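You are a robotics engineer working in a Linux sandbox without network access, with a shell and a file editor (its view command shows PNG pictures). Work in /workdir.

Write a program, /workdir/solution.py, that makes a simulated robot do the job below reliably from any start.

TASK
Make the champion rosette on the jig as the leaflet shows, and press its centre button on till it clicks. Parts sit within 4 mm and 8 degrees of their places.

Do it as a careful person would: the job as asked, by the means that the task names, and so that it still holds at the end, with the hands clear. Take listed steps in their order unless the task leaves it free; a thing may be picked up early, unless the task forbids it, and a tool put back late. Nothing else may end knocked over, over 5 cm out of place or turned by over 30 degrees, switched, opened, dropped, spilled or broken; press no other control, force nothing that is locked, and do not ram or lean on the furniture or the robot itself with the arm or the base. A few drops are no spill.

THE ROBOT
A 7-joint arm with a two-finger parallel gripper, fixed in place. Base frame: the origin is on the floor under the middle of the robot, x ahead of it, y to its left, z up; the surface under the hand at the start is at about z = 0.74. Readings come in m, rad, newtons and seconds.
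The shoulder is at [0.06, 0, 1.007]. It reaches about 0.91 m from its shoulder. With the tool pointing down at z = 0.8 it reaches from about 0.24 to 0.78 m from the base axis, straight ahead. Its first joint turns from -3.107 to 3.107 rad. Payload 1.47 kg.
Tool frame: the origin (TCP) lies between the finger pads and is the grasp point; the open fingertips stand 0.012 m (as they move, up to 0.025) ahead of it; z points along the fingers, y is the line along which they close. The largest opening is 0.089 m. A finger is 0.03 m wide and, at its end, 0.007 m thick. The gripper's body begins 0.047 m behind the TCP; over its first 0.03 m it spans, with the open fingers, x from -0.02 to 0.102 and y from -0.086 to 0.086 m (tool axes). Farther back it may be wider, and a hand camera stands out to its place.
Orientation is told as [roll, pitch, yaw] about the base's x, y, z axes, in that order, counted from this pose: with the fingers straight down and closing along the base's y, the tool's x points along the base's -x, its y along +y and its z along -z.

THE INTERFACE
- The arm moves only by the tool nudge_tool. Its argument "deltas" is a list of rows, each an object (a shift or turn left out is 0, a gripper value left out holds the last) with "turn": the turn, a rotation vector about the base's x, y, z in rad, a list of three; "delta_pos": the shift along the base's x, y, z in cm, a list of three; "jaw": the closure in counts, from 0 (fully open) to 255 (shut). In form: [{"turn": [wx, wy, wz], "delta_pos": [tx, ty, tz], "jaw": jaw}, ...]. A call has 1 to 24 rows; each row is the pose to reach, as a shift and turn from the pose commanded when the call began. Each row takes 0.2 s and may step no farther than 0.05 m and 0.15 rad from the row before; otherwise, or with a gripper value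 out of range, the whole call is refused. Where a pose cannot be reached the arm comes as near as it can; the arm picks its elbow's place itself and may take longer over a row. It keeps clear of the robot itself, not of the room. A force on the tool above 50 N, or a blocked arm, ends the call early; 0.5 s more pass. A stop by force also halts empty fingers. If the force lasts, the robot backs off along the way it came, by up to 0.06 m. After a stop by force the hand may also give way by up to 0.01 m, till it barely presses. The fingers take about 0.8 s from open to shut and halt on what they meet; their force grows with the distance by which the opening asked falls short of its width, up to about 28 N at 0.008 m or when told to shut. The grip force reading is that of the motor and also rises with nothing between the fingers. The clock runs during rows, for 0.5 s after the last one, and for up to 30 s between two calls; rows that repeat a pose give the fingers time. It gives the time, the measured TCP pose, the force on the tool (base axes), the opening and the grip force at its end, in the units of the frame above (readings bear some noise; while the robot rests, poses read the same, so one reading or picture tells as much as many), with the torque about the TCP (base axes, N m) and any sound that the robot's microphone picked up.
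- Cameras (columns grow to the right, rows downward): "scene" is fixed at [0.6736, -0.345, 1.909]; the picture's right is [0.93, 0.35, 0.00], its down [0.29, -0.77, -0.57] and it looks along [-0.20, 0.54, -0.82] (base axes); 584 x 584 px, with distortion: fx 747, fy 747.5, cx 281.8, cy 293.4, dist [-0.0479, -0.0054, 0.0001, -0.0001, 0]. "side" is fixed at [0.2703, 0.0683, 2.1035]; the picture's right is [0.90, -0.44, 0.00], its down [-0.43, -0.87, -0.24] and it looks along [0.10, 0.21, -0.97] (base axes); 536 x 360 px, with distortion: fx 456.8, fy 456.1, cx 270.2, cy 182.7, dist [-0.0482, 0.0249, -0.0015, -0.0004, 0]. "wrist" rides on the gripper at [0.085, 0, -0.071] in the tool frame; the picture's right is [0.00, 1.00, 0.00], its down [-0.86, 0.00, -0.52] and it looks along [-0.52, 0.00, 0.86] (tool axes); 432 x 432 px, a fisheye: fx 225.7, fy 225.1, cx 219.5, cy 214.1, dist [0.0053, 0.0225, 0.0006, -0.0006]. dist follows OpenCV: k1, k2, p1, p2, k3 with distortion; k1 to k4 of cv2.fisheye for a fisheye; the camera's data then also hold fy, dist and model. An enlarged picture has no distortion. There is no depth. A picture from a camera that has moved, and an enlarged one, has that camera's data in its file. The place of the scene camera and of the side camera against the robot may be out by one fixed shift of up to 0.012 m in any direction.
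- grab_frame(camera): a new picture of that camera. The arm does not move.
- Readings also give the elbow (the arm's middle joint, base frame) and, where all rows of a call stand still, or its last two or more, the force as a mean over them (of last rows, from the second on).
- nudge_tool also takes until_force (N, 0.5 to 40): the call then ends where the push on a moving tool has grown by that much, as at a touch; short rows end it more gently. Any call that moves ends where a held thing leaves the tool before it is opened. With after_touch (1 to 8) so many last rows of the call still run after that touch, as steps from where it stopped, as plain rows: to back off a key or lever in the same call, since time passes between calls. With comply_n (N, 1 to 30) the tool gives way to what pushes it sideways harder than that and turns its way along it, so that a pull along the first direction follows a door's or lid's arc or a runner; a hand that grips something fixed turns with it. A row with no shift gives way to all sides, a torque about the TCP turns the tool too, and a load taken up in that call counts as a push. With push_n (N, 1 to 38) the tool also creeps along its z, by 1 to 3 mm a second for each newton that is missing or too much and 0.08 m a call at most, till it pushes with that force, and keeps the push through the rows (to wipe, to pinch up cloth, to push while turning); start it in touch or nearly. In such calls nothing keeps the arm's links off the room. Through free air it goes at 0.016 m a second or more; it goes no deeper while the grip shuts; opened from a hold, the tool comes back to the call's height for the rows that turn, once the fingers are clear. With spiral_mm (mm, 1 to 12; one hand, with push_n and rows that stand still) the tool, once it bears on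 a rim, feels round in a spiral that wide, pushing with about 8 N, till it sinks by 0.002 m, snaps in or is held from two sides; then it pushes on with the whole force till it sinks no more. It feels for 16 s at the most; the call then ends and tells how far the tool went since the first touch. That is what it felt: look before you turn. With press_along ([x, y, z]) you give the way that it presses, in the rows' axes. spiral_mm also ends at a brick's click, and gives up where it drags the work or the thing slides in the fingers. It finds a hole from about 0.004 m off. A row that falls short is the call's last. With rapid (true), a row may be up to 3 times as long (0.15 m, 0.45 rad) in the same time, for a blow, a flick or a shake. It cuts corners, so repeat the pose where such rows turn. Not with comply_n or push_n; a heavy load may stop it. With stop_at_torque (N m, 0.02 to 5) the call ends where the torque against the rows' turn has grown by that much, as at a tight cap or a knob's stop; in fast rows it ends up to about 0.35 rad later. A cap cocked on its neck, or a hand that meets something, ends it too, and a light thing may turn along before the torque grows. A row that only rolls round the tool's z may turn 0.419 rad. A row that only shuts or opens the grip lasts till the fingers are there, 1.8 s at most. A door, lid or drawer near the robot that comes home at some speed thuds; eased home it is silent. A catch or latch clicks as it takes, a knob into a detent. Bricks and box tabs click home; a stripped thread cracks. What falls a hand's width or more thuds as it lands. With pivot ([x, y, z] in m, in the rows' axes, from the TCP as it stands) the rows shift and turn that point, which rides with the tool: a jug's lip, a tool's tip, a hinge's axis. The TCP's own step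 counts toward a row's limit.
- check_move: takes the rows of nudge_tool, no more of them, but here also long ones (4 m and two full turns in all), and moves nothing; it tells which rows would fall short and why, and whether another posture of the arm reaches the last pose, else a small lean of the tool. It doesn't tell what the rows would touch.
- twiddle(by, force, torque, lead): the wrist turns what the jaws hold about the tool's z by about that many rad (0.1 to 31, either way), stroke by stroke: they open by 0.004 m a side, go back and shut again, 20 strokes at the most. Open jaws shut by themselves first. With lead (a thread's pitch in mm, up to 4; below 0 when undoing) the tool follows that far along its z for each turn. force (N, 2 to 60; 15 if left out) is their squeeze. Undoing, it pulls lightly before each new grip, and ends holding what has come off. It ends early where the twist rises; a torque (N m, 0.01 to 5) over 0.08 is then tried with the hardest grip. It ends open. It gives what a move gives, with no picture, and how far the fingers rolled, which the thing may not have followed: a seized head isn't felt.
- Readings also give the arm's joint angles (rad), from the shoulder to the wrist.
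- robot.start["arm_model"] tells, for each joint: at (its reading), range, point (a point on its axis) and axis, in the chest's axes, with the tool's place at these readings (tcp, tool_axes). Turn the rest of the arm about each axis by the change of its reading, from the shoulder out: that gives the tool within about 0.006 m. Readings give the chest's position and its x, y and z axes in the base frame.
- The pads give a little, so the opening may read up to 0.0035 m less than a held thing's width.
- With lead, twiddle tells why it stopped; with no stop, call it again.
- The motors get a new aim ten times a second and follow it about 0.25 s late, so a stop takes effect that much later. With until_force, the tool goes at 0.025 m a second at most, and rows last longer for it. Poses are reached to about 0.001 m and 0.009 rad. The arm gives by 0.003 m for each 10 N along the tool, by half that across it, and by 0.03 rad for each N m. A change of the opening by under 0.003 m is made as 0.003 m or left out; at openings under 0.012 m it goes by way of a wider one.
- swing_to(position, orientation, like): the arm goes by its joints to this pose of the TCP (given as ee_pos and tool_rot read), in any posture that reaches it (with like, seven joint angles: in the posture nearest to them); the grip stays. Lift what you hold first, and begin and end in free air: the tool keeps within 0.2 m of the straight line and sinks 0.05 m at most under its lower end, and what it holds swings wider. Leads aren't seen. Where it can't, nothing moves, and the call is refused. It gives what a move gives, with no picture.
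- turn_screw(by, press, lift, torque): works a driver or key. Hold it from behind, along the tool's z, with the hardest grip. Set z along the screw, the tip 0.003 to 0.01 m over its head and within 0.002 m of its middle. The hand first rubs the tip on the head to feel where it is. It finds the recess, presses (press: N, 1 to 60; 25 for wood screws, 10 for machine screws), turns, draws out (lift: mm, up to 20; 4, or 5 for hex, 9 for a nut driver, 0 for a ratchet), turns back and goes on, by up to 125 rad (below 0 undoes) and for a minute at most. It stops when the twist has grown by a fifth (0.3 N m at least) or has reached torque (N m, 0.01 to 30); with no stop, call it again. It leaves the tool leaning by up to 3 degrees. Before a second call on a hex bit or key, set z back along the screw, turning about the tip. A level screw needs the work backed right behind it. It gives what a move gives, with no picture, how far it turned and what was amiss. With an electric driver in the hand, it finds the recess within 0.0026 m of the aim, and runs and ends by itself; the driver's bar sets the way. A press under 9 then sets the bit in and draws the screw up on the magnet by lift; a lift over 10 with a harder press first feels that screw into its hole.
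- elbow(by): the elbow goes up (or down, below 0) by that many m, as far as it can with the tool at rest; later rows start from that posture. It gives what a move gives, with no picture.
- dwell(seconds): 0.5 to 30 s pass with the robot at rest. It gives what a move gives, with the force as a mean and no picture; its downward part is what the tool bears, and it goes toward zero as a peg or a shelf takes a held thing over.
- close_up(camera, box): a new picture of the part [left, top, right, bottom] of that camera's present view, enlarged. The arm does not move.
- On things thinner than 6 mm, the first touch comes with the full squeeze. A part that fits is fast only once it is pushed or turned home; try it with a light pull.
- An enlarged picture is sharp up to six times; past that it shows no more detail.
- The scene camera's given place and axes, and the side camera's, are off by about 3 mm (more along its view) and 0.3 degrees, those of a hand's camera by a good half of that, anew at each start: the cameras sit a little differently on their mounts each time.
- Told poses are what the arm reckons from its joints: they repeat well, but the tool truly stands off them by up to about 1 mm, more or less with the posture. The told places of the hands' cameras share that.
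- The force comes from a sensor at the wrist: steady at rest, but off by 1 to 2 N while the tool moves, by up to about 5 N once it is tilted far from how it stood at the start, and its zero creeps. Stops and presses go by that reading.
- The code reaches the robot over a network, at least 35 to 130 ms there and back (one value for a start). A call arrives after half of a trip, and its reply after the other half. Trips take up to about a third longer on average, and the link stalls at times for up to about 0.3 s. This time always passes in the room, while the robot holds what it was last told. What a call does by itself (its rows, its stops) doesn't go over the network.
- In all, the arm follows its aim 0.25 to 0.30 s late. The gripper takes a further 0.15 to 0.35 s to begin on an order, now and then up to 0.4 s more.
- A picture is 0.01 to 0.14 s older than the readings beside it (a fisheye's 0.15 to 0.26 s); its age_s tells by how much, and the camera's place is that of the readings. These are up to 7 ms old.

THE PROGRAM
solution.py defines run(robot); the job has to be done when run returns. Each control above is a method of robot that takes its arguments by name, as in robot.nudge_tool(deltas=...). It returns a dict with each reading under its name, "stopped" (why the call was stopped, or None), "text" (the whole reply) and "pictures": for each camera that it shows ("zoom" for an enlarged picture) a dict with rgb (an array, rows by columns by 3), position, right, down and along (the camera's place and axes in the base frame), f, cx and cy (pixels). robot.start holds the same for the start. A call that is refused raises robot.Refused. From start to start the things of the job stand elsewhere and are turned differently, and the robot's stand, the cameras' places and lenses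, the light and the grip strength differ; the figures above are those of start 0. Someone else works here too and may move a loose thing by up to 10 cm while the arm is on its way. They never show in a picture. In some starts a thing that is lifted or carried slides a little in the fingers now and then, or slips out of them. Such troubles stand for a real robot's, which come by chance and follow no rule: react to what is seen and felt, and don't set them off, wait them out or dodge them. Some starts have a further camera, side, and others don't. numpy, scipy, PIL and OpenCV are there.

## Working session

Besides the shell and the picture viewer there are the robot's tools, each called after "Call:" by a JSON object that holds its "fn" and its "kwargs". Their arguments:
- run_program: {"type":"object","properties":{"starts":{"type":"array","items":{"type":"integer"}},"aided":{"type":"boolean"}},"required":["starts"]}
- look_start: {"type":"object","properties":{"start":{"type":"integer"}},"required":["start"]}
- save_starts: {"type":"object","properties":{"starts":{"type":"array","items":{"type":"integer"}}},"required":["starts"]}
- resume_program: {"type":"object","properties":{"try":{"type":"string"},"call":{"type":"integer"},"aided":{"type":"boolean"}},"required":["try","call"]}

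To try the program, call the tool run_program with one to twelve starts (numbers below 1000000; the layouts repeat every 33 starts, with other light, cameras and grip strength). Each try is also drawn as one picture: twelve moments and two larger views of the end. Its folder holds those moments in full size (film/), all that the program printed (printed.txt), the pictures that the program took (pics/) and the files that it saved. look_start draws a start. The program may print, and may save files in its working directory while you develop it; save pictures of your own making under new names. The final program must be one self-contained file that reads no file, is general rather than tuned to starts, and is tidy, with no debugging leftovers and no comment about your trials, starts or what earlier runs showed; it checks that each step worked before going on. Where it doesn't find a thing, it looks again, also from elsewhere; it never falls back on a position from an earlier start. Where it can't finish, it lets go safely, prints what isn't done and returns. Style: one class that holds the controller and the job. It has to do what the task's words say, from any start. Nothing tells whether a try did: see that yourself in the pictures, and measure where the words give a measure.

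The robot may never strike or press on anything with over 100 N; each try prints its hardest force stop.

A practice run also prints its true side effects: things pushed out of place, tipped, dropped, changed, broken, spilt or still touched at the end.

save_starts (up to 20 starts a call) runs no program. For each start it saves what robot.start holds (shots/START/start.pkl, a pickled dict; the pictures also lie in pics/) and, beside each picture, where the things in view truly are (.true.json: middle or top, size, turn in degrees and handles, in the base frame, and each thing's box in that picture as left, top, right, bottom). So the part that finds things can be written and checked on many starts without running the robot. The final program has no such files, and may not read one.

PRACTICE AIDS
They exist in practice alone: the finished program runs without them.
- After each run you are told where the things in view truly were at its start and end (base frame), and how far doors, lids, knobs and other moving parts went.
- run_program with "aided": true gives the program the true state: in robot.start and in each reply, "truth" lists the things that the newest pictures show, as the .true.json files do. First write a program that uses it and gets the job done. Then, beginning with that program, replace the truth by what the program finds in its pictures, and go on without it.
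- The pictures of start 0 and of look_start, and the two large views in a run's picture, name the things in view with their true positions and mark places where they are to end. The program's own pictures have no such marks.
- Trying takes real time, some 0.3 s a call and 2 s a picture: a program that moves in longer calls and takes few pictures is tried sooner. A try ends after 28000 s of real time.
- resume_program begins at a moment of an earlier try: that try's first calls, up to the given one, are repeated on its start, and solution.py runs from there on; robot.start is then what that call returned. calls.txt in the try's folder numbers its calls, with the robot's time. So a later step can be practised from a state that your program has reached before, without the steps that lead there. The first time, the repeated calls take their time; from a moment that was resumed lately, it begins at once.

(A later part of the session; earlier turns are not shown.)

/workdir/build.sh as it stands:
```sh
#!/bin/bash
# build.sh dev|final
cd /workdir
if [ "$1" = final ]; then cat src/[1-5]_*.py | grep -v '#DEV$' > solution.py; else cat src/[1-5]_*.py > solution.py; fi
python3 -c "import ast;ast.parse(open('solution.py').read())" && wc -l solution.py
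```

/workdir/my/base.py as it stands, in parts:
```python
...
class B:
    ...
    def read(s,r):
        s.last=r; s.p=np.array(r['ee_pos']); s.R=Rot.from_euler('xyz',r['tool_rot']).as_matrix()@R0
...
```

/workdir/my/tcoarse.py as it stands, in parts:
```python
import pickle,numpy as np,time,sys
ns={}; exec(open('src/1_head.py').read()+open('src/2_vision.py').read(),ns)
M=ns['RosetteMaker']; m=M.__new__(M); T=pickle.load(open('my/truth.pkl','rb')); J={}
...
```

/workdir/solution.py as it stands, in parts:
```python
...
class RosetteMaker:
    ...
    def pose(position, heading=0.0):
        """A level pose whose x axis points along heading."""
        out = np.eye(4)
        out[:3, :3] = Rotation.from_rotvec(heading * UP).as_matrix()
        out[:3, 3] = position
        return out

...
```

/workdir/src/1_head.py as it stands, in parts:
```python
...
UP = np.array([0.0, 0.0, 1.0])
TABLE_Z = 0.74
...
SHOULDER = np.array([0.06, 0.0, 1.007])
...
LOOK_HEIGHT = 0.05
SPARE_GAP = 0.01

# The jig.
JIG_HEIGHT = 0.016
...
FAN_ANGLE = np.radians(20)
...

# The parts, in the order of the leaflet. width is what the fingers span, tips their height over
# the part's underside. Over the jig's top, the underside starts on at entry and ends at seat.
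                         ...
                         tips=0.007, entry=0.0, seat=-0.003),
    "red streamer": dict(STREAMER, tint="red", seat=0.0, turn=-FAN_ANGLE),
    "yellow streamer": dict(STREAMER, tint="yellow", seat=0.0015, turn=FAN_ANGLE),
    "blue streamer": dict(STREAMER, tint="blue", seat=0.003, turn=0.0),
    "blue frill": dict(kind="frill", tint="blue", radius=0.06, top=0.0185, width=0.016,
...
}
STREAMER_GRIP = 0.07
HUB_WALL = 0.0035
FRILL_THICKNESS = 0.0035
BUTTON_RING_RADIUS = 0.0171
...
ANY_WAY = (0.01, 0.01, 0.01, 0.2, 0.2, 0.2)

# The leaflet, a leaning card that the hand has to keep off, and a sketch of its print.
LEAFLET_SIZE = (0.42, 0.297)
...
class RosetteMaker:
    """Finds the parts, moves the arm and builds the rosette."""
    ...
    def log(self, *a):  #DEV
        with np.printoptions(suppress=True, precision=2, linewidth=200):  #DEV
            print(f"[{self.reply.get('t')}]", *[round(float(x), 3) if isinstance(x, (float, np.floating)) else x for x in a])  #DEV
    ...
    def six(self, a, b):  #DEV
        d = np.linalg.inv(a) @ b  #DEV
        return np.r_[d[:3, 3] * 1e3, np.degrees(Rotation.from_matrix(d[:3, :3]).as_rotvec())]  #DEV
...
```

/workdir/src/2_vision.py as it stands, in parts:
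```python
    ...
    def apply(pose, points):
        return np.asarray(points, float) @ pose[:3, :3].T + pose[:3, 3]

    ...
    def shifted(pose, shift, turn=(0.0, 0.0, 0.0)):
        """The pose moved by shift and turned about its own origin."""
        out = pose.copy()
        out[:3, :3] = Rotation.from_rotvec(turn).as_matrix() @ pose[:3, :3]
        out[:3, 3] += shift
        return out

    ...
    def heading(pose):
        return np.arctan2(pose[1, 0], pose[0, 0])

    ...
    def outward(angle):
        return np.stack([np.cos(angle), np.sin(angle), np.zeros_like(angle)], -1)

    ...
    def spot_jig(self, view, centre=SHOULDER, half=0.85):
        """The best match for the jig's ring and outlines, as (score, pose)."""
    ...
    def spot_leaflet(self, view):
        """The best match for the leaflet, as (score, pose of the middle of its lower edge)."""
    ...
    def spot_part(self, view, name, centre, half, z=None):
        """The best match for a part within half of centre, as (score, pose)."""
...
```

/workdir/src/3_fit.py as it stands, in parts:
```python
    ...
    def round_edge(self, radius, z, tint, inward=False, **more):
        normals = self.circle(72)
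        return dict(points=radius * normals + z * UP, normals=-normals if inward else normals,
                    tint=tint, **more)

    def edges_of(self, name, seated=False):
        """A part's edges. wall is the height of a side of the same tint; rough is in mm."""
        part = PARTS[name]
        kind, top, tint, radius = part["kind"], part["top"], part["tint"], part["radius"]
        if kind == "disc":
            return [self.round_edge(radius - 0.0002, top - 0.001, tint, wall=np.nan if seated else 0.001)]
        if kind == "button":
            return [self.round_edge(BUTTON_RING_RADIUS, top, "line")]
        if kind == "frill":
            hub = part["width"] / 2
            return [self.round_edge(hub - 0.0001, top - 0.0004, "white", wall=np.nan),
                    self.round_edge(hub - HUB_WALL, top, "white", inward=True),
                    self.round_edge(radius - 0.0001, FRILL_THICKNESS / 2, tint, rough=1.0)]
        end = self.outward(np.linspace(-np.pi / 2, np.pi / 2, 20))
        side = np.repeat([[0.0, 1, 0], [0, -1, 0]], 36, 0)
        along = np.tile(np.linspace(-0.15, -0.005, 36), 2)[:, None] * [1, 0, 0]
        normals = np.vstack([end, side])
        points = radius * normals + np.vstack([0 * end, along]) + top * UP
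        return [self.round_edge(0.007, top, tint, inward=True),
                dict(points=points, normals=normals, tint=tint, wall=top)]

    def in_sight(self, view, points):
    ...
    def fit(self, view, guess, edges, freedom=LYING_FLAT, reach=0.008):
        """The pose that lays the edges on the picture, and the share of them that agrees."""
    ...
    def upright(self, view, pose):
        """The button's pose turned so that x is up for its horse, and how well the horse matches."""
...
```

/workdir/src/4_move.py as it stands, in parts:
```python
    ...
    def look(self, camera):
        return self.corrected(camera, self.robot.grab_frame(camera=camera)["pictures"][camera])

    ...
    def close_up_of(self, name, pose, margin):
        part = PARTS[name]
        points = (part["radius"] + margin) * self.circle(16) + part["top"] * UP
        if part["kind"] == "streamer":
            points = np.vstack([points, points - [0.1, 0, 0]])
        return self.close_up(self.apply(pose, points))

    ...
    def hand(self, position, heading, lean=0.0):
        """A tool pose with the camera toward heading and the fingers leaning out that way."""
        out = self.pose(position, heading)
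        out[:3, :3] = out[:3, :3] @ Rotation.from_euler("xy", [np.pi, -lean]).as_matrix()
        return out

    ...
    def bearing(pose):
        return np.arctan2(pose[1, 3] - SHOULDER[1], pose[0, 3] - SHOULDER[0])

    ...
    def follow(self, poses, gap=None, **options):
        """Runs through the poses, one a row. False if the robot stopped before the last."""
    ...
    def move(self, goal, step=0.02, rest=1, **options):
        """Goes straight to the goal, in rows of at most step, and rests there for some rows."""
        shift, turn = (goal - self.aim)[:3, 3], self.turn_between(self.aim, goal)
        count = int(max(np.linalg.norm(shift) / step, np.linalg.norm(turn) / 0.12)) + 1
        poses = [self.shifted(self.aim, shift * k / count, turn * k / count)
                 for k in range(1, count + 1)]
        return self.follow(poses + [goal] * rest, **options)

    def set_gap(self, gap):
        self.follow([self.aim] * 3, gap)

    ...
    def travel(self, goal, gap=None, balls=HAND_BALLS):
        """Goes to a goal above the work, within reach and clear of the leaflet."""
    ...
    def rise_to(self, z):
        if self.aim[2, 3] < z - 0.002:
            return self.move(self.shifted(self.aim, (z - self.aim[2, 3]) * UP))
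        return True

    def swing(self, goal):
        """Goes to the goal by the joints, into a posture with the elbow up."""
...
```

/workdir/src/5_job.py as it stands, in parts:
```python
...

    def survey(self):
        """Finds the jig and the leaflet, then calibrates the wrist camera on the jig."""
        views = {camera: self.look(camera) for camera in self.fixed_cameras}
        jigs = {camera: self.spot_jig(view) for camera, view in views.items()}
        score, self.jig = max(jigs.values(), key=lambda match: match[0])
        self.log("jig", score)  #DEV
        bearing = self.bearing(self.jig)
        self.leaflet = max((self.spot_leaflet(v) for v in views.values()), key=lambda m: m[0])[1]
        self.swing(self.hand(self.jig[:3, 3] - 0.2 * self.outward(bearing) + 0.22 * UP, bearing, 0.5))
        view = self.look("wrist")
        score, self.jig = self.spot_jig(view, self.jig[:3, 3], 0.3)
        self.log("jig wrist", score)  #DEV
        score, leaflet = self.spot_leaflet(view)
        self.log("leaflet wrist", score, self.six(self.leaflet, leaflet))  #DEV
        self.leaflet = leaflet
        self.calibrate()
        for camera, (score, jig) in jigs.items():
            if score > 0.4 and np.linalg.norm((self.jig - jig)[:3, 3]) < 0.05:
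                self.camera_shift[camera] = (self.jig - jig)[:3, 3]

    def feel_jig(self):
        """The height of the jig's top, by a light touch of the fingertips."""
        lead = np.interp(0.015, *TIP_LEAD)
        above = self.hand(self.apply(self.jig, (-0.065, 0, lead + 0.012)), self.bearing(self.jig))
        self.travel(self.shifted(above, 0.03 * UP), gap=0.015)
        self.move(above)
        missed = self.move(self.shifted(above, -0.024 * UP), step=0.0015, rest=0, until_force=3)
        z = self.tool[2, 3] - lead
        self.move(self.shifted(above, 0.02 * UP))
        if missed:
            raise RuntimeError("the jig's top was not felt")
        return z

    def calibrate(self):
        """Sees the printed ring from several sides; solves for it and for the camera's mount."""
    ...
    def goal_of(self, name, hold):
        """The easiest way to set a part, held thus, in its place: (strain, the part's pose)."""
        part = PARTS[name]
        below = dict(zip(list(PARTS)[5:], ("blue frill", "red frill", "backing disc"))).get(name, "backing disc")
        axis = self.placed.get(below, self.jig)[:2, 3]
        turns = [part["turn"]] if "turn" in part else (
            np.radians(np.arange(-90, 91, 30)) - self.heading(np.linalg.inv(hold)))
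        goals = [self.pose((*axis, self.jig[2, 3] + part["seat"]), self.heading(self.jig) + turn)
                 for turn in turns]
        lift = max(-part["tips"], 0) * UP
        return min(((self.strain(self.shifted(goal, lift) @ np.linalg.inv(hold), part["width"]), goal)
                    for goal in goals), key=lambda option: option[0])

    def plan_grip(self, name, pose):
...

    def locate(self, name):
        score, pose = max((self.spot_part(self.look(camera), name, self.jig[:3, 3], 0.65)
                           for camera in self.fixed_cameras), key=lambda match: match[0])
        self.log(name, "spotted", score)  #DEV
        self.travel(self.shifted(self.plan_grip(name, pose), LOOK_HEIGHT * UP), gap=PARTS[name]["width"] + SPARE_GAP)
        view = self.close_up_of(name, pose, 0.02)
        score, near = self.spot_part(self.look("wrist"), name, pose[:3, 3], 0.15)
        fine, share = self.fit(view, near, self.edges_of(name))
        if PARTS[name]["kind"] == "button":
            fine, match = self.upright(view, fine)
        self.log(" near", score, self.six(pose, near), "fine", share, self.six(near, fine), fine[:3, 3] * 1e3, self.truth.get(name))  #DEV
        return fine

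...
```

View /workdir/my/t.png

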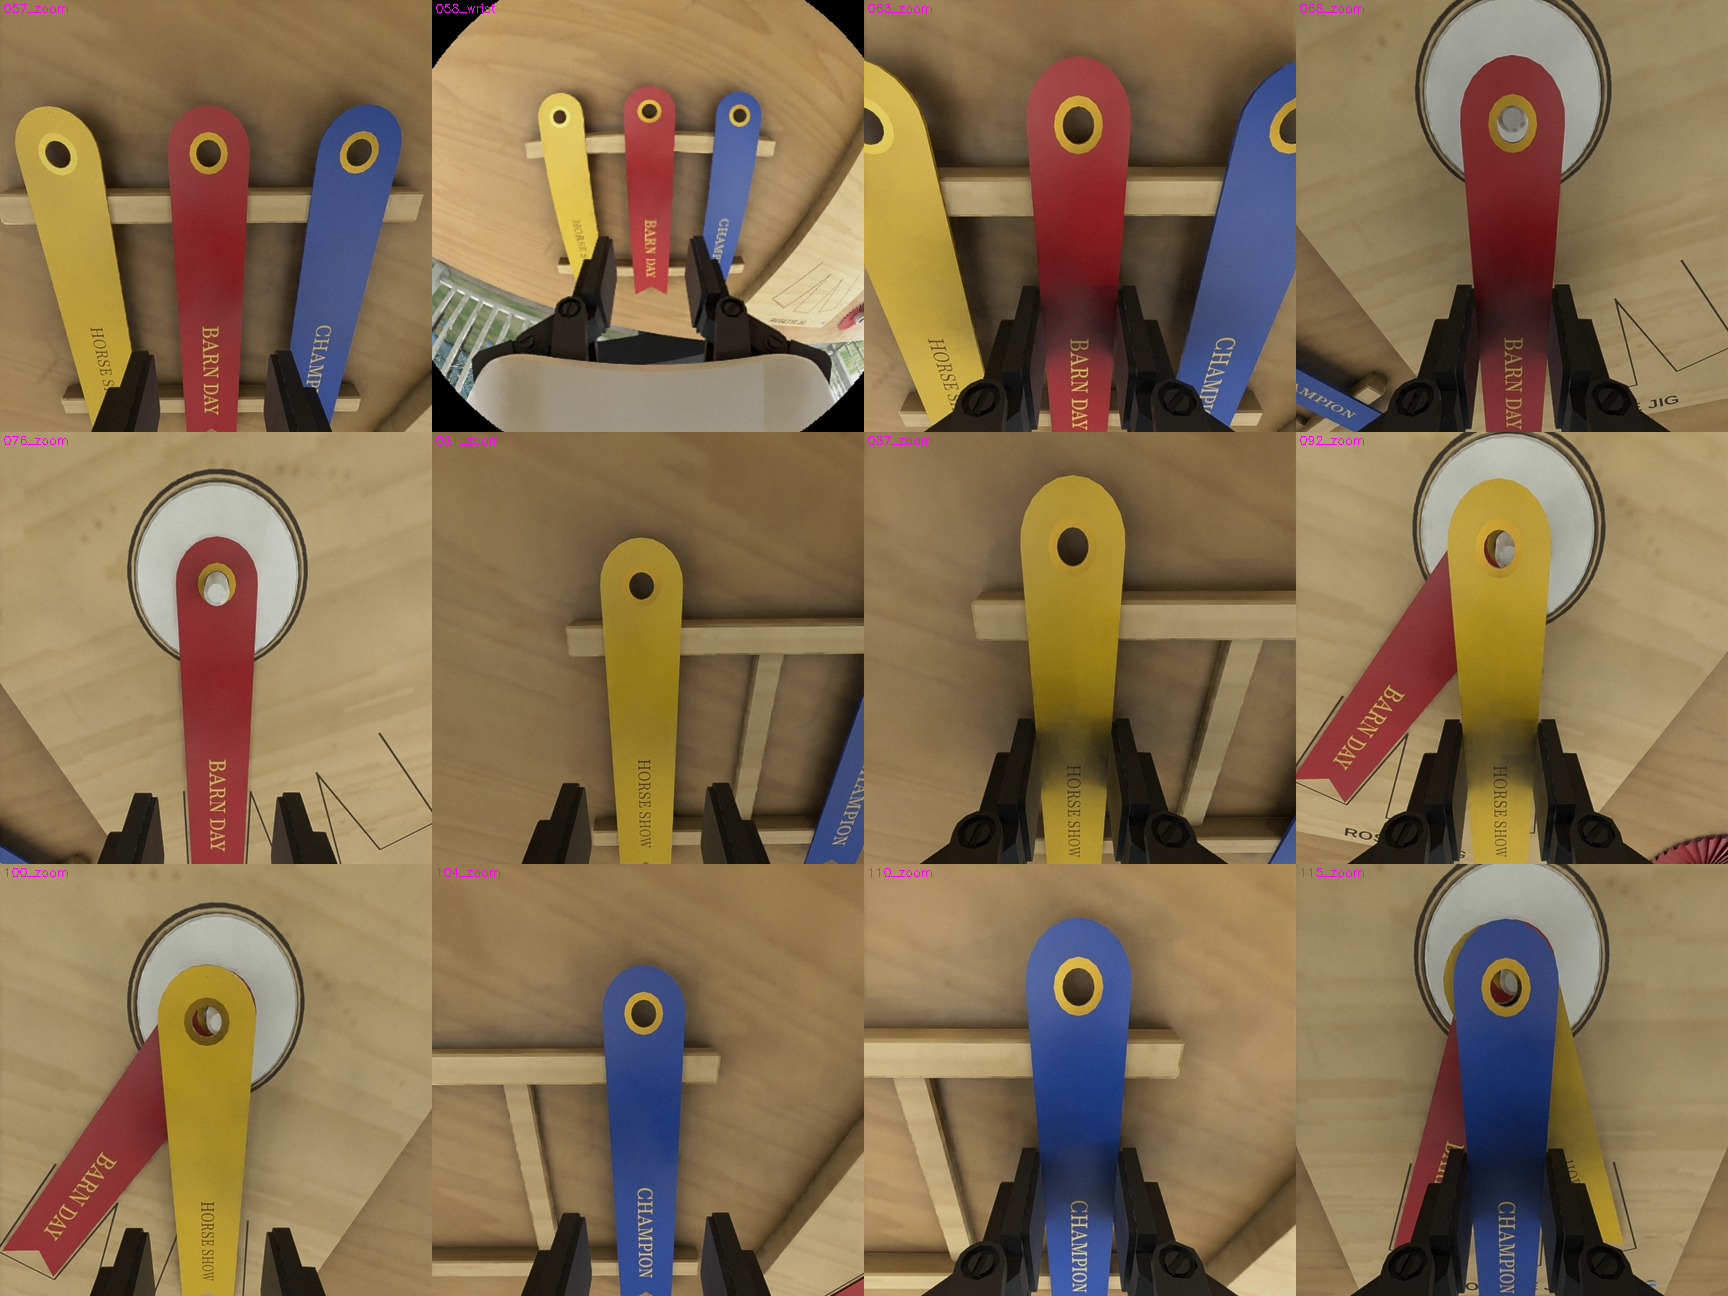

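View /workdir/start0/pics/000_scene.png

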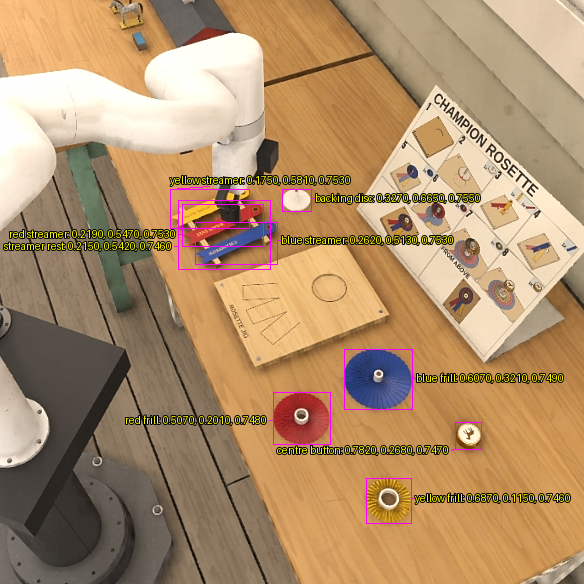

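```bash
cd /workdir && python3 - <<'E'
import re
s=open('src/3_fit.py').read()
s=s.replace('''    def edges_of(self, name, seated=False):
        """A part's edges. wall is the height of a side of the same tint; rough is in mm."""''','''    def edges_of(self, name, seated=False, held=False):
        """A part's edges. wall is the height of a side of the same tint; rough is in mm."""''')
s=s.replace('''        return [self.round_edge(0.007, top, tint, inward=True),
                dict(points=points, normals=normals, tint=tint, wall=top)]
''','''        eyelet = EYELET_RADII[tint != "yellow"]  # The brass doesn't stand out against yellow.
        edges = [self.round_edge(eyelet, top, tint, inward=True),
                 dict(points=points, normals=normals, tint=tint, wall=top)]
        narrowing = min((self.gap + PAD_GIVE) / part["width"], 1) if held else 1
        return [dict(edge, points=edge["points"] * [1, narrowing, 1]) for edge in edges]
''')
open('src/3_fit.py','w').write(s)
s=open('src/1_head.py').read()
s=s.replace("STREAMER_GRIP = 0.07\n","STREAMER_GRIP = 0.07\nEYELET_RADII = (0.0045, 0.007)\n").replace("SPARE_GAP = 0.01\n","SPARE_GAP = 0.01\nPAD_GIVE = 0.0018\n")
open('src/1_head.py','w').write(s)
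E
./build.sh dev; cat my/tfit.py; cat > my/off.py <<'E'
import sys,pickle,numpy as np,importlib
sys.path.insert(0,'/workdir')
import solution as S
np.set_printoptions(suppress=True,precision=2,linewidth=200)
M=S.RosetteMaker.__new__(S.RosetteMaker); M.reply={}; M.placed={}; M.table_z=0.74; M.truth={}; M.views=[]
def load(run):
    V=pickle.load(open(f'/workdir/runs/{run}/views.pkl','rb'))
    for v in V: v['raw']=v['rgb']; v['rgb']=np.float32(v['rgb'])*v['gain']
    return V
E
cat > my/t1.py <<'E'
from off import *
V=load('006_start29')
for i,v in enumerate(V):
    if 60<v['t']<135: print(i,v['t'],v.get('model'),v.get('gap'))
P={'red streamer':(187.88,558.46),'yellow streamer':(137.9,580.2),'blue streamer':(238.84,536.3)}
for name,ts in (('red streamer',(64.6,71.0)),('yellow streamer',(92.1,98.5)),('blue streamer',(119.5,125.9))):
    g=M.pose((P[name][0]/1e3,P[name][1]/1e3,.752),np.radians(67))
    v=[v for v in V if v['t']==ts[0]][0]
    p,sh=M.fit(v,g,M.edges_of(name)); print(name,sh,M.six(g,p))
    f,sh=M.fit(v,p,M.edges_of(name),S.ANY_WAY); print('  any',sh,M.six(p,f))
    v=[v for v in V if v['t']==ts[1]][0]; M.gap=v['gap']
    for give in (0.0005,0.001,0.0014,0.0018,0.0022):
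        S.PAD_GIVE=give
        q,sh=M.fit(v,p,M.edges_of(name,held=True)); f,sh2=M.fit(v,q,M.edges_of(name,held=True),S.ANY_WAY); print('  ',give,round(sh,2),M.six(p,q),round(sh2,2),M.six(q,f))
E
cd my && python3 t1.py
```

```text
880 solution.py
import pickle,numpy as np,time,sys,glob
from scipy.spatial.transform import Rotation as Rot
np.set_printoptions(suppress=True,linewidth=200,precision=2)
ns={}; exec(''.join(open(f).read() for f in sorted(glob.glob('src/[123]_*.py'))),ns)
M=ns['RosetteMaker']; m=M.__new__(M); T=pickle.load(open('my/truth.pkl','rb'))[29]
L=pickle.load(open('runs/004_start29/log.pkl','rb'))
c=np.array([-1.32,.12,1.15,-1.91,.15,-.82])/1e3
for l in L:
    n=l['tag']
    if n not in T or 'model' in l['pic']: continue
    v=m.view_of(l['pic']); v['camera']=m.shifted(v['camera'],l['R']@c[:3],l['R']@c[3:]); v['tool']=np.eye(4); v['tool'][:3,:3]=l['R']; v['tool'][:3,3]=l['p']; v['gap']=l['gap']
    t=T[n]; g=m.pose([*t['centre'][:2],t['foot_top_z'][0]],np.radians(t['yaw']+90))
    if 'str' in n: g=g@m.pose((.069,0,0))
    for fr in ('LYING_FLAT','ANY_WAY'):
        t0=time.time(); E=m.edges_of(n); p,q=m.fit(v,m.shifted(g,[.003,-.003,0],[0,0,.02]),E,ns[fr]); d=np.linalg.inv(g)@p
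        rs=[]
        for e in E:
            k=m.trace(v,p,[e],.0007); o=m.misfit(v['camera'],p,k)*k['rough']*1e3; rs.append((len(o),int(k['clear'].sum()),round(float(np.median(o)),2),round(float(np.std(o[k['clear']])),2)) if len(o) else None)
        print(n,fr[:3],(p[:3,3]-g[:3,3])*1e3,np.degrees(Rot.from_matrix(d[:3,:3]).as_rotvec()),round(q,2),rs,round(time.time()-t0,2))
    if 'butt' in n: p,q=m.upright(v,p); print(np.degrees(m.heading(p))-90,q)
20 64.6 None 0.0397
21 64.6 fisheye 0.0397
22 71.0 None 0.0264
23 76.2 None 0.0264
24 86.4 None 0.0384
25 86.4 radial None
26 86.4 radial None
27 92.1 None 0.0413
28 92.1 fisheye 0.0413
29 98.5 None 0.0259
30 104.1 None 0.0259
31 114.3 None 0.0381
32 114.3 radial None
33 114.3 radial None
34 119.5 None 0.0408
35 119.5 fisheye 0.0408
36 125.9 None 0.0264
37 130.8 None 0.0264
red streamer 1.0 [ 0.    0.   -0.02  0.   -0.   -0.16]
  any 1.0 [-0.01  0.01 -0.15  0.82 -0.11  0.01]
   0.0005 1.0 [-0.26  0.15 -0.16 -0.   -0.02  0.01] 1.0 [-0.11  0.01 -0.76  0.07 -0.24  0.  ]
   0.001 1.0 [-0.28  0.16 -0.31 -0.   -0.02  0.05] 1.0 [-0.27  0.01 -1.85 -0.4  -0.34 -0.05]
   0.0014 0.8 [-0.28  0.14 -0.25 -0.   -0.01  0.22] 0.97 [-0.36  0.01 -2.65 -4.05 -0.46 -0.28]
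   0.0018 0.7 [-0.29  0.13 -0.24 -0.   -0.01  0.33] 0.96 [-0.5   0.02 -3.81 -2.66 -0.36 -0.33]
   0.0022 0.69 [-0.29  0.1  -0.21 -0.   -0.    0.44] 0.89 [ -0.39  -0.04  -2.91 -10.74  -0.94  -0.67]
yellow streamer 1.0 [-0.27  0.05 -0.04  0.   -0.   -0.2 ]
  any 1.0 [-0.06  0.02 -0.62  0.89  0.06  0.01]
   0.0005 1.0 [-0.36  0.96 -0.13 -0.   -0.01  0.1 ] 1.0 [-0.1   0.01 -0.84  0.14  0.01  0.  ]
   0.001 1.0 [-0.37  0.96 -0.29 -0.   -0.02  0.1 ] 1.0 [-0.21  0.01 -1.85  0.04 -0.19 -0.01]
   0.0014 0.89 [-0.38  0.95 -0.29 -0.   -0.01  0.23] 0.98 [-0.34  0.04 -3.04  0.23 -0.27 -0.13]
   0.0018 0.72 [-0.38  0.94 -0.24 -0.   -0.01  0.36] 0.96 [-0.48  0.05 -4.38  0.29 -0.26 -0.26]
   0.0022 0.7 [-0.38  0.94 -0.21 -0.   -0.    0.48] 0.93 [-0.61  0.07 -5.68  0.2  -0.25 -0.38]
blue streamer 1.0 [-0.01  0.   -0.04  0.   -0.   -0.16]
  any 1.0 [-0.04  0.01 -0.51  0.34  0.06  0.  ]
   0.0005 1.0 [ 0.01 -0.   -0.1   0.   -0.01  0.29] 1.0 [-0.08  0.01 -0.54  0.26 -0.04  0.  ]
   0.001 1.0 [ 0.   -0.   -0.27 -0.   -0.02  0.3 ] 1.0 [-0.22  0.01 -1.49 -0.11 -0.22 -0.01]
   0.0014 0.93 [-0.01 -0.02 -0.3  -0.   -0.01  0.41] 0.98 [-0.36  0.03 -2.54 -1.07 -0.27 -0.13]
   0.0018 0.75 [-0.02 -0.05 -0.26 -0.   -0.01  0.53] 0.96 [-0.45  0.06 -3.31 -4.61 -0.34 -0.3 ]
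   0.0022 0.64 [-0.02 -0.12 -0.25 -0.   -0.01  0.59] 0.93 [-0.6   0.12 -4.54 -2.77 -0.25 -0.31]
```

```bash
cd /workdir && python3 - <<'E'
s=open('src/1_head.py').read()
s=s.replace("PAD_GIVE = 0.0018","PAD_GIVE = 0.0002")
old=s[s.index("# The parts, in the order"):s.index("STREAMER_GRIP")]
new='''# The parts, in the order of the leaflet. width is what the fingers span, squeeze how much closer
# they are asked to shut, tips their height over the part's underside. Counted from the jig's top,
# the underside starts over the part named by onto at entry, and comes to rest at seat.
STREAMER = dict(kind="streamer", radius=0.015, top=0.0015, width=0.03, squeeze=0.002, tips=-0.007,
                onto="backing disc", entry=0.027)
FRILL = dict(kind="frill", squeeze=0.006, tips=0.0055)
PARTS = {
    "backing disc": dict(kind="disc", tint="white", radius=0.03, top=0.003, width=0.008,
                         squeeze=0.004, tips=0.007, onto="jig", entry=0.0, seat=-0.003),
    "red streamer": dict(STREAMER, tint="red", seat=0.0, turn=-FAN_ANGLE),
    "yellow streamer": dict(STREAMER, tint="yellow", seat=0.0015, turn=FAN_ANGLE),
    "blue streamer": dict(STREAMER, tint="blue", seat=0.003, turn=0.0),
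    "blue frill": dict(FRILL, tint="blue", radius=0.06, top=0.0185, width=0.016,
                       onto="backing disc", entry=0.027, seat=0.0045),
    "red frill": dict(FRILL, tint="red", radius=0.048, top=0.015, width=0.024,
                      onto="blue frill", entry=0.023, seat=0.008),
    "yellow frill": dict(FRILL, tint="yellow", radius=0.036, top=0.0115, width=0.032,
                         onto="red frill", entry=0.023, seat=0.0115),
    "centre button": dict(kind="button", tint="white", radius=0.021, top=0.0135, width=0.042,
                          squeeze=0.004, tips=0.003, onto="blue frill", entry=0.027, seat=0.02,
                          turn=0.0),
}
'''
s=s.replace(old,new)
s=s.replace('''# The leaflet, a leaning''','''# Where a part is tried when it doesn't go on at once: mm along and across the hand.
FEEL_ROUND_MM = ((0, 0), (0.6, 0), (-0.6, 0), (0, 0.6), (0, -0.6), (1.2, 0), (-1.2, 0), (0.7, 0.8),
                 (-0.7, -0.8), (0.7, -0.8), (-0.7, 0.8), (0, 1.3), (0, -1.3), (1.9, 0), (-1.9, 0))
ATTEMPTS = 6

# The leaflet, a leaning''')
open('src/1_head.py','w').write(s)

s=open('src/5_job.py').read()
a=s.index("    def locate(self, name):")
s=s[:a]
s=s.replace('''        below = dict(zip(list(PARTS)[5:], ("blue frill", "red frill", "backing disc"))).get(name, "backing disc")
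        axis = self.placed.get(below, self.jig)[:2, 3]
''','''        axis = self.placed.get(part["onto"], self.jig)[:2, 3]
''')
old=s[s.index("    def survey(self):"):s.index("    def feel_jig")]
new='''    def lookout(self, bearing):
        """A pose well above the work from which the wrist camera sees the table that way."""
        place = SHOULDER * [1, 1, 0] + 0.38 * self.outward(bearing) + (TABLE_Z + 0.24) * UP
        return self.hand(place, bearing, 0.5)

    def survey(self):
        """Finds the jig and the leaflet, then calibrates the wrist camera on the jig."""
        views = {camera: self.look(camera) for camera in self.fixed_cameras}
        jigs = {camera: self.spot_jig(view) for camera, view in views.items()}
        score, self.jig = max(jigs.values(), key=lambda match: match[0])
        self.log("jig", score)  #DEV
        self.swing(self.lookout(self.bearing(self.jig)))
        views["wrist"] = self.look("wrist")
        score, self.jig = self.spot_jig(views["wrist"], self.jig[:3, 3], 0.3)
        self.log("jig wrist", score)  #DEV
        for camera, (score, jig) in jigs.items():
            if score > 0.4 and np.linalg.norm((self.jig - jig)[:3, 3]) < 0.05:
                self.camera_shift[camera] = (self.jig - jig)[:3, 3]
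                views[camera]["camera"][:3, 3] += self.camera_shift[camera]
        found = [self.spot_leaflet(view) for view in views.values()]
        score, self.leaflet = max(found, key=lambda match: match[0])
        for f in found: self.log("leaflet", f[0], self.six(self.leaflet, f[1]))  #DEV
        self.calibrate()

'''
s=s.replace(old,new)
s+='''    def measure(self, name, guess, held=False):
        """A part's pose from a close-up, near guess; None if it isn't seen there."""
        view = self.close_up_of(name, guess, 0.008 if held else 0.015)
        seated = np.linalg.norm((guess - self.jig)[:2, 3]) < 0.004 and not held
        edges = self.edges_of(name, seated, held)
        pose, share = self.fit(view, guess, edges)
        free, free_share = self.fit(view, pose, edges, ANY_WAY, 0.001)
        self.log("  measure", name, "held" * held, share, self.six(guess, pose), free_share, self.six(pose, free), self.truth.get(name))  #DEV
        if free_share > share + 0.08:
            pose, share = free, free_share
        if PARTS[name]["kind"] == "button":
            pose, match = self.upright(view, pose)
            share = min(share, match)
        return pose if share > 0.7 else None

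    def locate(self, name, hint):
        """Finds a part and measures it from just above, where the hand then stands."""
        pose = None if hint is None else self.measure(name, hint)
        if pose is not None:
            return pose
        for camera in self.fixed_cameras:
            score, guess = self.spot_part(self.look(camera), name, self.jig[:3, 3], 0.65)
            self.log(name, "spotted", camera, score)  #DEV
            for _ in range(3):
                if score < 0.35:
                    break
                self.travel(self.shifted(self.plan_grip(name, guess), LOOK_HEIGHT * UP),
                            gap=PARTS[name]["width"] + SPARE_GAP)
                expected = guess[:3, 3]
                score, guess = self.spot_part(self.look("wrist"), name, expected, 0.15)
                self.log(" near", score, (guess[:3, 3] - expected) * 1e3)  #DEV
                if np.linalg.norm(guess[:3, 3] - expected) < 0.03:
                    pose = self.measure(name, guess)
                    if pose is not None:
                        return pose
        raise RuntimeError(f"the {name} was not found")

    def hold_of(self, name, hold):
        """The held part's pose in the tool's frame, seen anew; None if it is gone."""
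        pose = self.measure(name, self.tool @ hold, held=True)
        return None if pose is None else np.linalg.inv(self.tool) @ pose

    def take(self, name, pose):
        part = PARTS[name]
        grip = self.plan_grip(name, pose)
        self.travel(self.shifted(grip, LOOK_HEIGHT * UP), gap=part["width"] + SPARE_GAP)
        self.move(grip, step=0.005, until_force=5)
        self.set_gap(part["width"] - part["squeeze"])
        self.log(" gap", self.gap * 1e3, self.reply["grasp_force"], self.reply["wrist_force"], "lean", np.degrees(np.arccos(-grip[2, 2])))  #DEV
        return self.hold_of(name, np.linalg.inv(self.tool) @ pose)

    def put_on(self, name, hold):
        part = PARTS[name]
        goal = self.goal_of(name, hold)[1]
        entry = self.jig[2, 3] + part["entry"]
        carry = self.jig[2, 3] + 0.04 + max(-part["tips"], 0)
        self.rise_to(self.aim[2, 3] + carry - (self.tool @ hold)[2, 3])

        def over(z):
            return self.shifted(goal, (z - goal[2, 3]) * UP) @ np.linalg.inv(hold)

        self.travel(over(carry))
        self.move(over(entry + 0.005), step=0.005, until_force=3)
        for offset in FEEL_ROUND_MM:
            hold = self.hold_of(name, hold)
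            if hold is None:
                return goal
            aside = self.apply(self.pose((0, 0, 0), self.heading(self.aim)), (*offset, 0)) / 1000
            trim = np.zeros(3)
            for z in (0.003, 0.0015, 0.003, 0.0015):
                self.move(self.shifted(over(entry + z), aside + trim))
                off = ((goal - self.tool @ hold)[:3, 3] + aside) * [1, 1, 0]
                self.log("  line", offset, off * 1e3)  #DEV
                if np.linalg.norm(off) < 0.0003:
                    break
                trim += 0.7 * off
            ok = self.move(self.shifted(over(entry - 0.0025), aside + trim), step=0.001, until_force=2)
            self.log("  at", ok, self.six(goal, self.tool @ hold), self.reply["wrist_force"])  #DEV
            if (self.tool @ hold)[2, 3] < entry - 0.0015:
                break
            self.move(self.shifted(self.aim, 0.003 * UP))
        end = goal[2, 3] + (0.001 - part["tips"] if part["kind"] == "streamer" else -0.004)
        ok = self.move(self.shifted(over(end), aside), step=0.0015, until_force=4)
        self.log("  end", ok, self.six(goal, self.tool @ hold), self.reply["wrist_force"])  #DEV
        self.hold_of(name, hold)  #DEV
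        self.set_gap(part["width"] + 0.008)
        self.rise_to(self.aim[2, 3] + LOOK_HEIGHT)
        return goal

    def assemble(self, name):
        part = PARTS[name]
        pose = self.locate(name, None)
        hold = self.take(name, pose)
        goal = self.put_on(name, hold)
        self.placed[name] = self.locate(name, goal)
        if part["kind"] == "streamer":
            self.placed["backing disc"] = self.measure("backing disc", self.placed["backing disc"]) if 0 else self.placed["backing disc"]
        if part["kind"] == "button":
            top = self.hand(goal[:3, 3] + (0.025 + 0.0135) * UP, self.heading(self.aim))
            self.move(self.shifted(top, 0.02 * UP), gap=0.004)
            self.move(self.shifted(top, -0.01 * UP), step=0.0015, until_force=3)
            self.log("  touch", self.six(top, self.tool), self.reply["wrist_force"])  #DEV
            for force in (5, 10, 15, 20, 25, 30, 34, 38):
                self.follow([self.aim] * 6, push_n=force)
                self.log("  press", force, self.six(top, self.tool), self.reply["wrist_force"], self.reply["text"][:0])  #DEV
                if "click" in self.reply["text"]:
                    self.log(self.reply["text"])  #DEV
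                    break
            self.aim = self.tool
            self.rise_to(self.aim[2, 3] + 0.07)
            self.rise_to(top[2, 3] + 0.05)
            self.set_gap(0.06)
            self.measure(name, goal)
            self.close_up_of(name, goal, 0.1)
            self.log(self.truth)  #DEV

    def make(self):
        self.survey()
        for name in PARTS:
            self.assemble(name)


def run(robot):
    maker = RosetteMaker(robot)  #DEV
    try: return maker.make()  #DEV
    finally: __import__("pickle").dump(maker.views, open("views.pkl", "wb"))  #DEV
    RosetteMaker(robot).make()
'''
open('src/5_job.py','w').write(s)
E
./build.sh dev
```

```text
935 solution.py
```

Call:
{"fn": "run_program", "kwargs": {"starts": [29,3], "aided": true}}

```text
start 29: the program crashed; ended at 32 s after 22 calls; force stops 0; side effects: none; picture: runs/007_start29/film.png
truly, at the start (base frame, m): backing disc middle [0.351, 0.578, 0.755], turned -126.0 degrees; red streamer middle [0.162, 0.494, 0.753], turned -23.0 degrees; yellow streamer middle [0.111, 0.516, 0.753], turned -23.0 degrees; blue streamer middle [0.213, 0.473, 0.753], turned -23.0 degrees; blue frill middle [0.542, 0.278, 0.749], turned 98.0 degrees; red frill middle [0.436, 0.115, 0.748], turned 30.0 degrees; yellow frill middle [0.664, 0.016, 0.746], turned 123.0 degrees; centre button middle [0.584, 0.139, 0.747], turned -148.0 degrees
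truly, at the end (base frame, m): backing disc middle [0.351, 0.578, 0.755], turned -126.0 degrees; red streamer middle [0.162, 0.494, 0.753], turned -23.0 degrees; yellow streamer middle [0.111, 0.516, 0.753], turned -23.0 degrees; blue streamer middle [0.213, 0.473, 0.753], turned -23.0 degrees; blue frill middle [0.542, 0.278, 0.749], turned 98.0 degrees; red frill middle [0.436, 0.115, 0.748], turned 30.0 degrees; yellow frill middle [0.664, 0.016, 0.746], turned 123.0 degrees; centre button middle [0.584, 0.139, 0.747], turned -148.0 degrees; streamer rest middle [0.16, 0.489, 0.746], turned -23.0 degrees; rosette leaflet middle [0.596, 0.578, 0.873], turned -38.0 degrees
[0.0] jig 0.859
[3.8] jig wrist 0.865
[3.8] leaflet 0.917 [ 0. -0.  0.  0.  0. -0.]
[3.8] leaflet 0.901 [ 0.   7.5  0.   0.   0.  -0. ]
[3.8] leaflet 0.233 [2.5  0.58 0.   0.   0.   2.5 ]
Traceback (most recent call last):
  File "solution.py", line 933, in run
    try: return maker.make()  #DEV
                ~~~~~~~~~~^^
  File "solution.py", line 926, in make
    self.survey()
    ~~~~~~~~~~~^^
  File "solution.py", line 694, in survey
    self.calibrate()
    ~~~~~~~~~~~~~~^^
  File "solution.py", line 726, in calibrate
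    raise RuntimeError("the jig's ring was not seen clearly")
RuntimeError: the jig's ring was not seen clearly

start 3: the program ran to its end; ended at 283 s after 214 calls; force stops 0; side effects: none; picture: runs/007_start3/film.png
truly, at the start (base frame, m): backing disc middle [0.295, 0.634, 0.755], turned -139.0 degrees; red streamer middle [0.135, 0.45, 0.753], turned -63.0 degrees; yellow streamer middle [0.11, 0.499, 0.753], turned -63.0 degrees; blue streamer middle [0.16, 0.401, 0.753], turned -63.0 degrees; blue frill middle [0.546, 0.293, 0.749], turned 93.0 degrees; red frill middle [0.413, 0.17, 0.748], turned 170.0 degrees; yellow frill middle [0.582, 0.097, 0.746], turned 148.0 degrees; centre button middle [0.694, 0.253, 0.747], turned -12.0 degrees
truly, at the end (base frame, m): backing disc middle [0.395, 0.396, 0.768], turned -163.0 degrees; red streamer middle [0.333, 0.366, 0.757], turned -65.0 degrees; yellow streamer middle [0.366, 0.333, 0.758], turned -25.0 degrees; blue streamer middle [0.159, 0.402, 0.753], turned -63.0 degrees; blue frill middle [0.396, 0.395, 0.768], turned 107.0 degrees; red frill middle [0.396, 0.395, 0.77], turned -171.0 degrees; yellow frill middle [0.552, 0.194, 0.746], turned 178.0 degrees; centre button middle [0.395, 0.396, 0.779], turned -45.0 degrees; rosette leaflet middle [0.578, 0.597, 0.873], turned -51.0 degrees; streamer rest middle [0.129, 0.447, 0.746], turned -63.0 degrees
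eld 1.0 [ 0.04 -0.53  0.01  0.    0.    0.  ] 1.0 [ 0.03 -0.02  0.05 -0.02  0.03 -0.  ] {'centre': [0.397, 0.396, 0.781], 'yaw': -45.0, 'tilt': 0, 'foot_top_z': [0.774, 0.788]}
[257.4]   measure centre button  1.0 [ 1.52 -0.98 -0.24 -0.01 -0.02 -0.  ] 1.0 [-1.29  0.58 -2.36  0.04 -0.2   0.  ] {'centre': [0.397, 0.396, 0.781], 'yaw': -45.0, 'tilt': 0, 'foot_top_z': [0.774, 0.787]}
[263.5]   touch [ 0.31 -0.19  2.1  -0.17  0.   -0.  ] [0.1, -0.5, 1.0]
[265.3]   press 5 [ 0.75 -0.24  2.9   0.    0.17 -0.06] [-0.1, -0.3, 4.6] 
[267.1]   press 10 [ 1.43 -0.63  3.3   0.    0.17 -0.06] [-1.4, -2.3, 10.4] 
[268.9]   press 15 [ 1.46 -0.72  3.4   0.11  0.29 -0.06] [-2.1, -2.7, 13.9] 
[270.8]   press 20 [ 1.72 -0.84  3.6   0.11  0.29 -0.06] [-3.8, -4.9, 19.4] 
[272.6]   press 25 [ 1.76 -0.93  3.8   0.17  0.23 -0.  ] [-5.8, -7.0, 25.1] 
[274.4]   press 30 [ 2.05 -1.14  3.9   0.17  0.23 -0.  ] [-7.5, -9.0, 30.2] 
[276.2]   press 34 [ 2.05 -1.14  4.1   0.17  0.11 -0.  ] [-8.9, -10.5, 34.1] 
[278.1] EXTRA {'heard': 'snap'}
[278.1]   press 38 [ 1.48 -1.03  5.1   0.11 -0.11  0.  ] [-12.6, -14.3, 39.4] 
[279.4] EXTRA {'stopped': 'stopped in row 4: the held thing left the tool; the commanded pose is now the measured one'}
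[282.2]   measure centre button  1.0 [ 0.54 -0.6  -0.31 -0.01 -0.02 -0.  ] 1.0 [-1.93  0.86 -3.7   0.03 -0.22  0.  ] {'centre': [0.395, 0.396, 0.779], 'yaw': -45.0, 'tilt': 0, 'foot_top_z': [0.773, 0.786]}
[282.2] {'backing disc': {'centre': [0.395, 0.396, 0.768], 'yaw': -163.0, 'tilt': 0, 'foot_top_z': [0.753, 0.783]}, 'red streamer': {'centre': [0.333, 0.366, 0.757], 'yaw': -65.0, 'tilt': 0, 'foot_top_z': [0.756, 0.757]}, 'yellow streamer': {'centre': [0.366, 0.333, 0.758], 'yaw': -25.0, 'tilt': 0, 'foot_top_z': [0.757, 0.759]}, 'blue streamer': {'centre': [0.159, 0.402, 0.753], 'yaw': -63.0, 'tilt': 0, 'foot_top_z': [0.752, 0.753]}, 'blue frill': {'centre': [0.396, 0.395, 0.768], 'yaw': 107.0, 'tilt': 0, 'foot_top_z': [0.759, 0.778]}, 'red frill': {'centre': [0.396, 0.395, 0.77], 'yaw': -171.0, 'tilt': 0, 'foot_top_z': [0.762, 0.777]}, 'yellow frill': {'centre': [0.552, 0.194, 0.746], 'yaw': 178.0, 'tilt': 0, 'foot_top_z': [0.74, 0.752]}, 'centre button': {'centre': [0.395, 0.396, 0.779], 'yaw': -45.0, 'tilt': 0, 'foot_top_z': [0.773, 0.786]}, 'streamer rest': {'centre': [0.129, 0.447, 0.746], 'yaw': -63.0, 'tilt': 0, 'foot_top_z': [0.74, 0.752]}, 'rosette leaflet': {'centre': [0.578, 0.597, 0.873], 'yaw': -51.0, 'tilt': 0, 'foot_top_z': [0.74, 1.005]}}
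```

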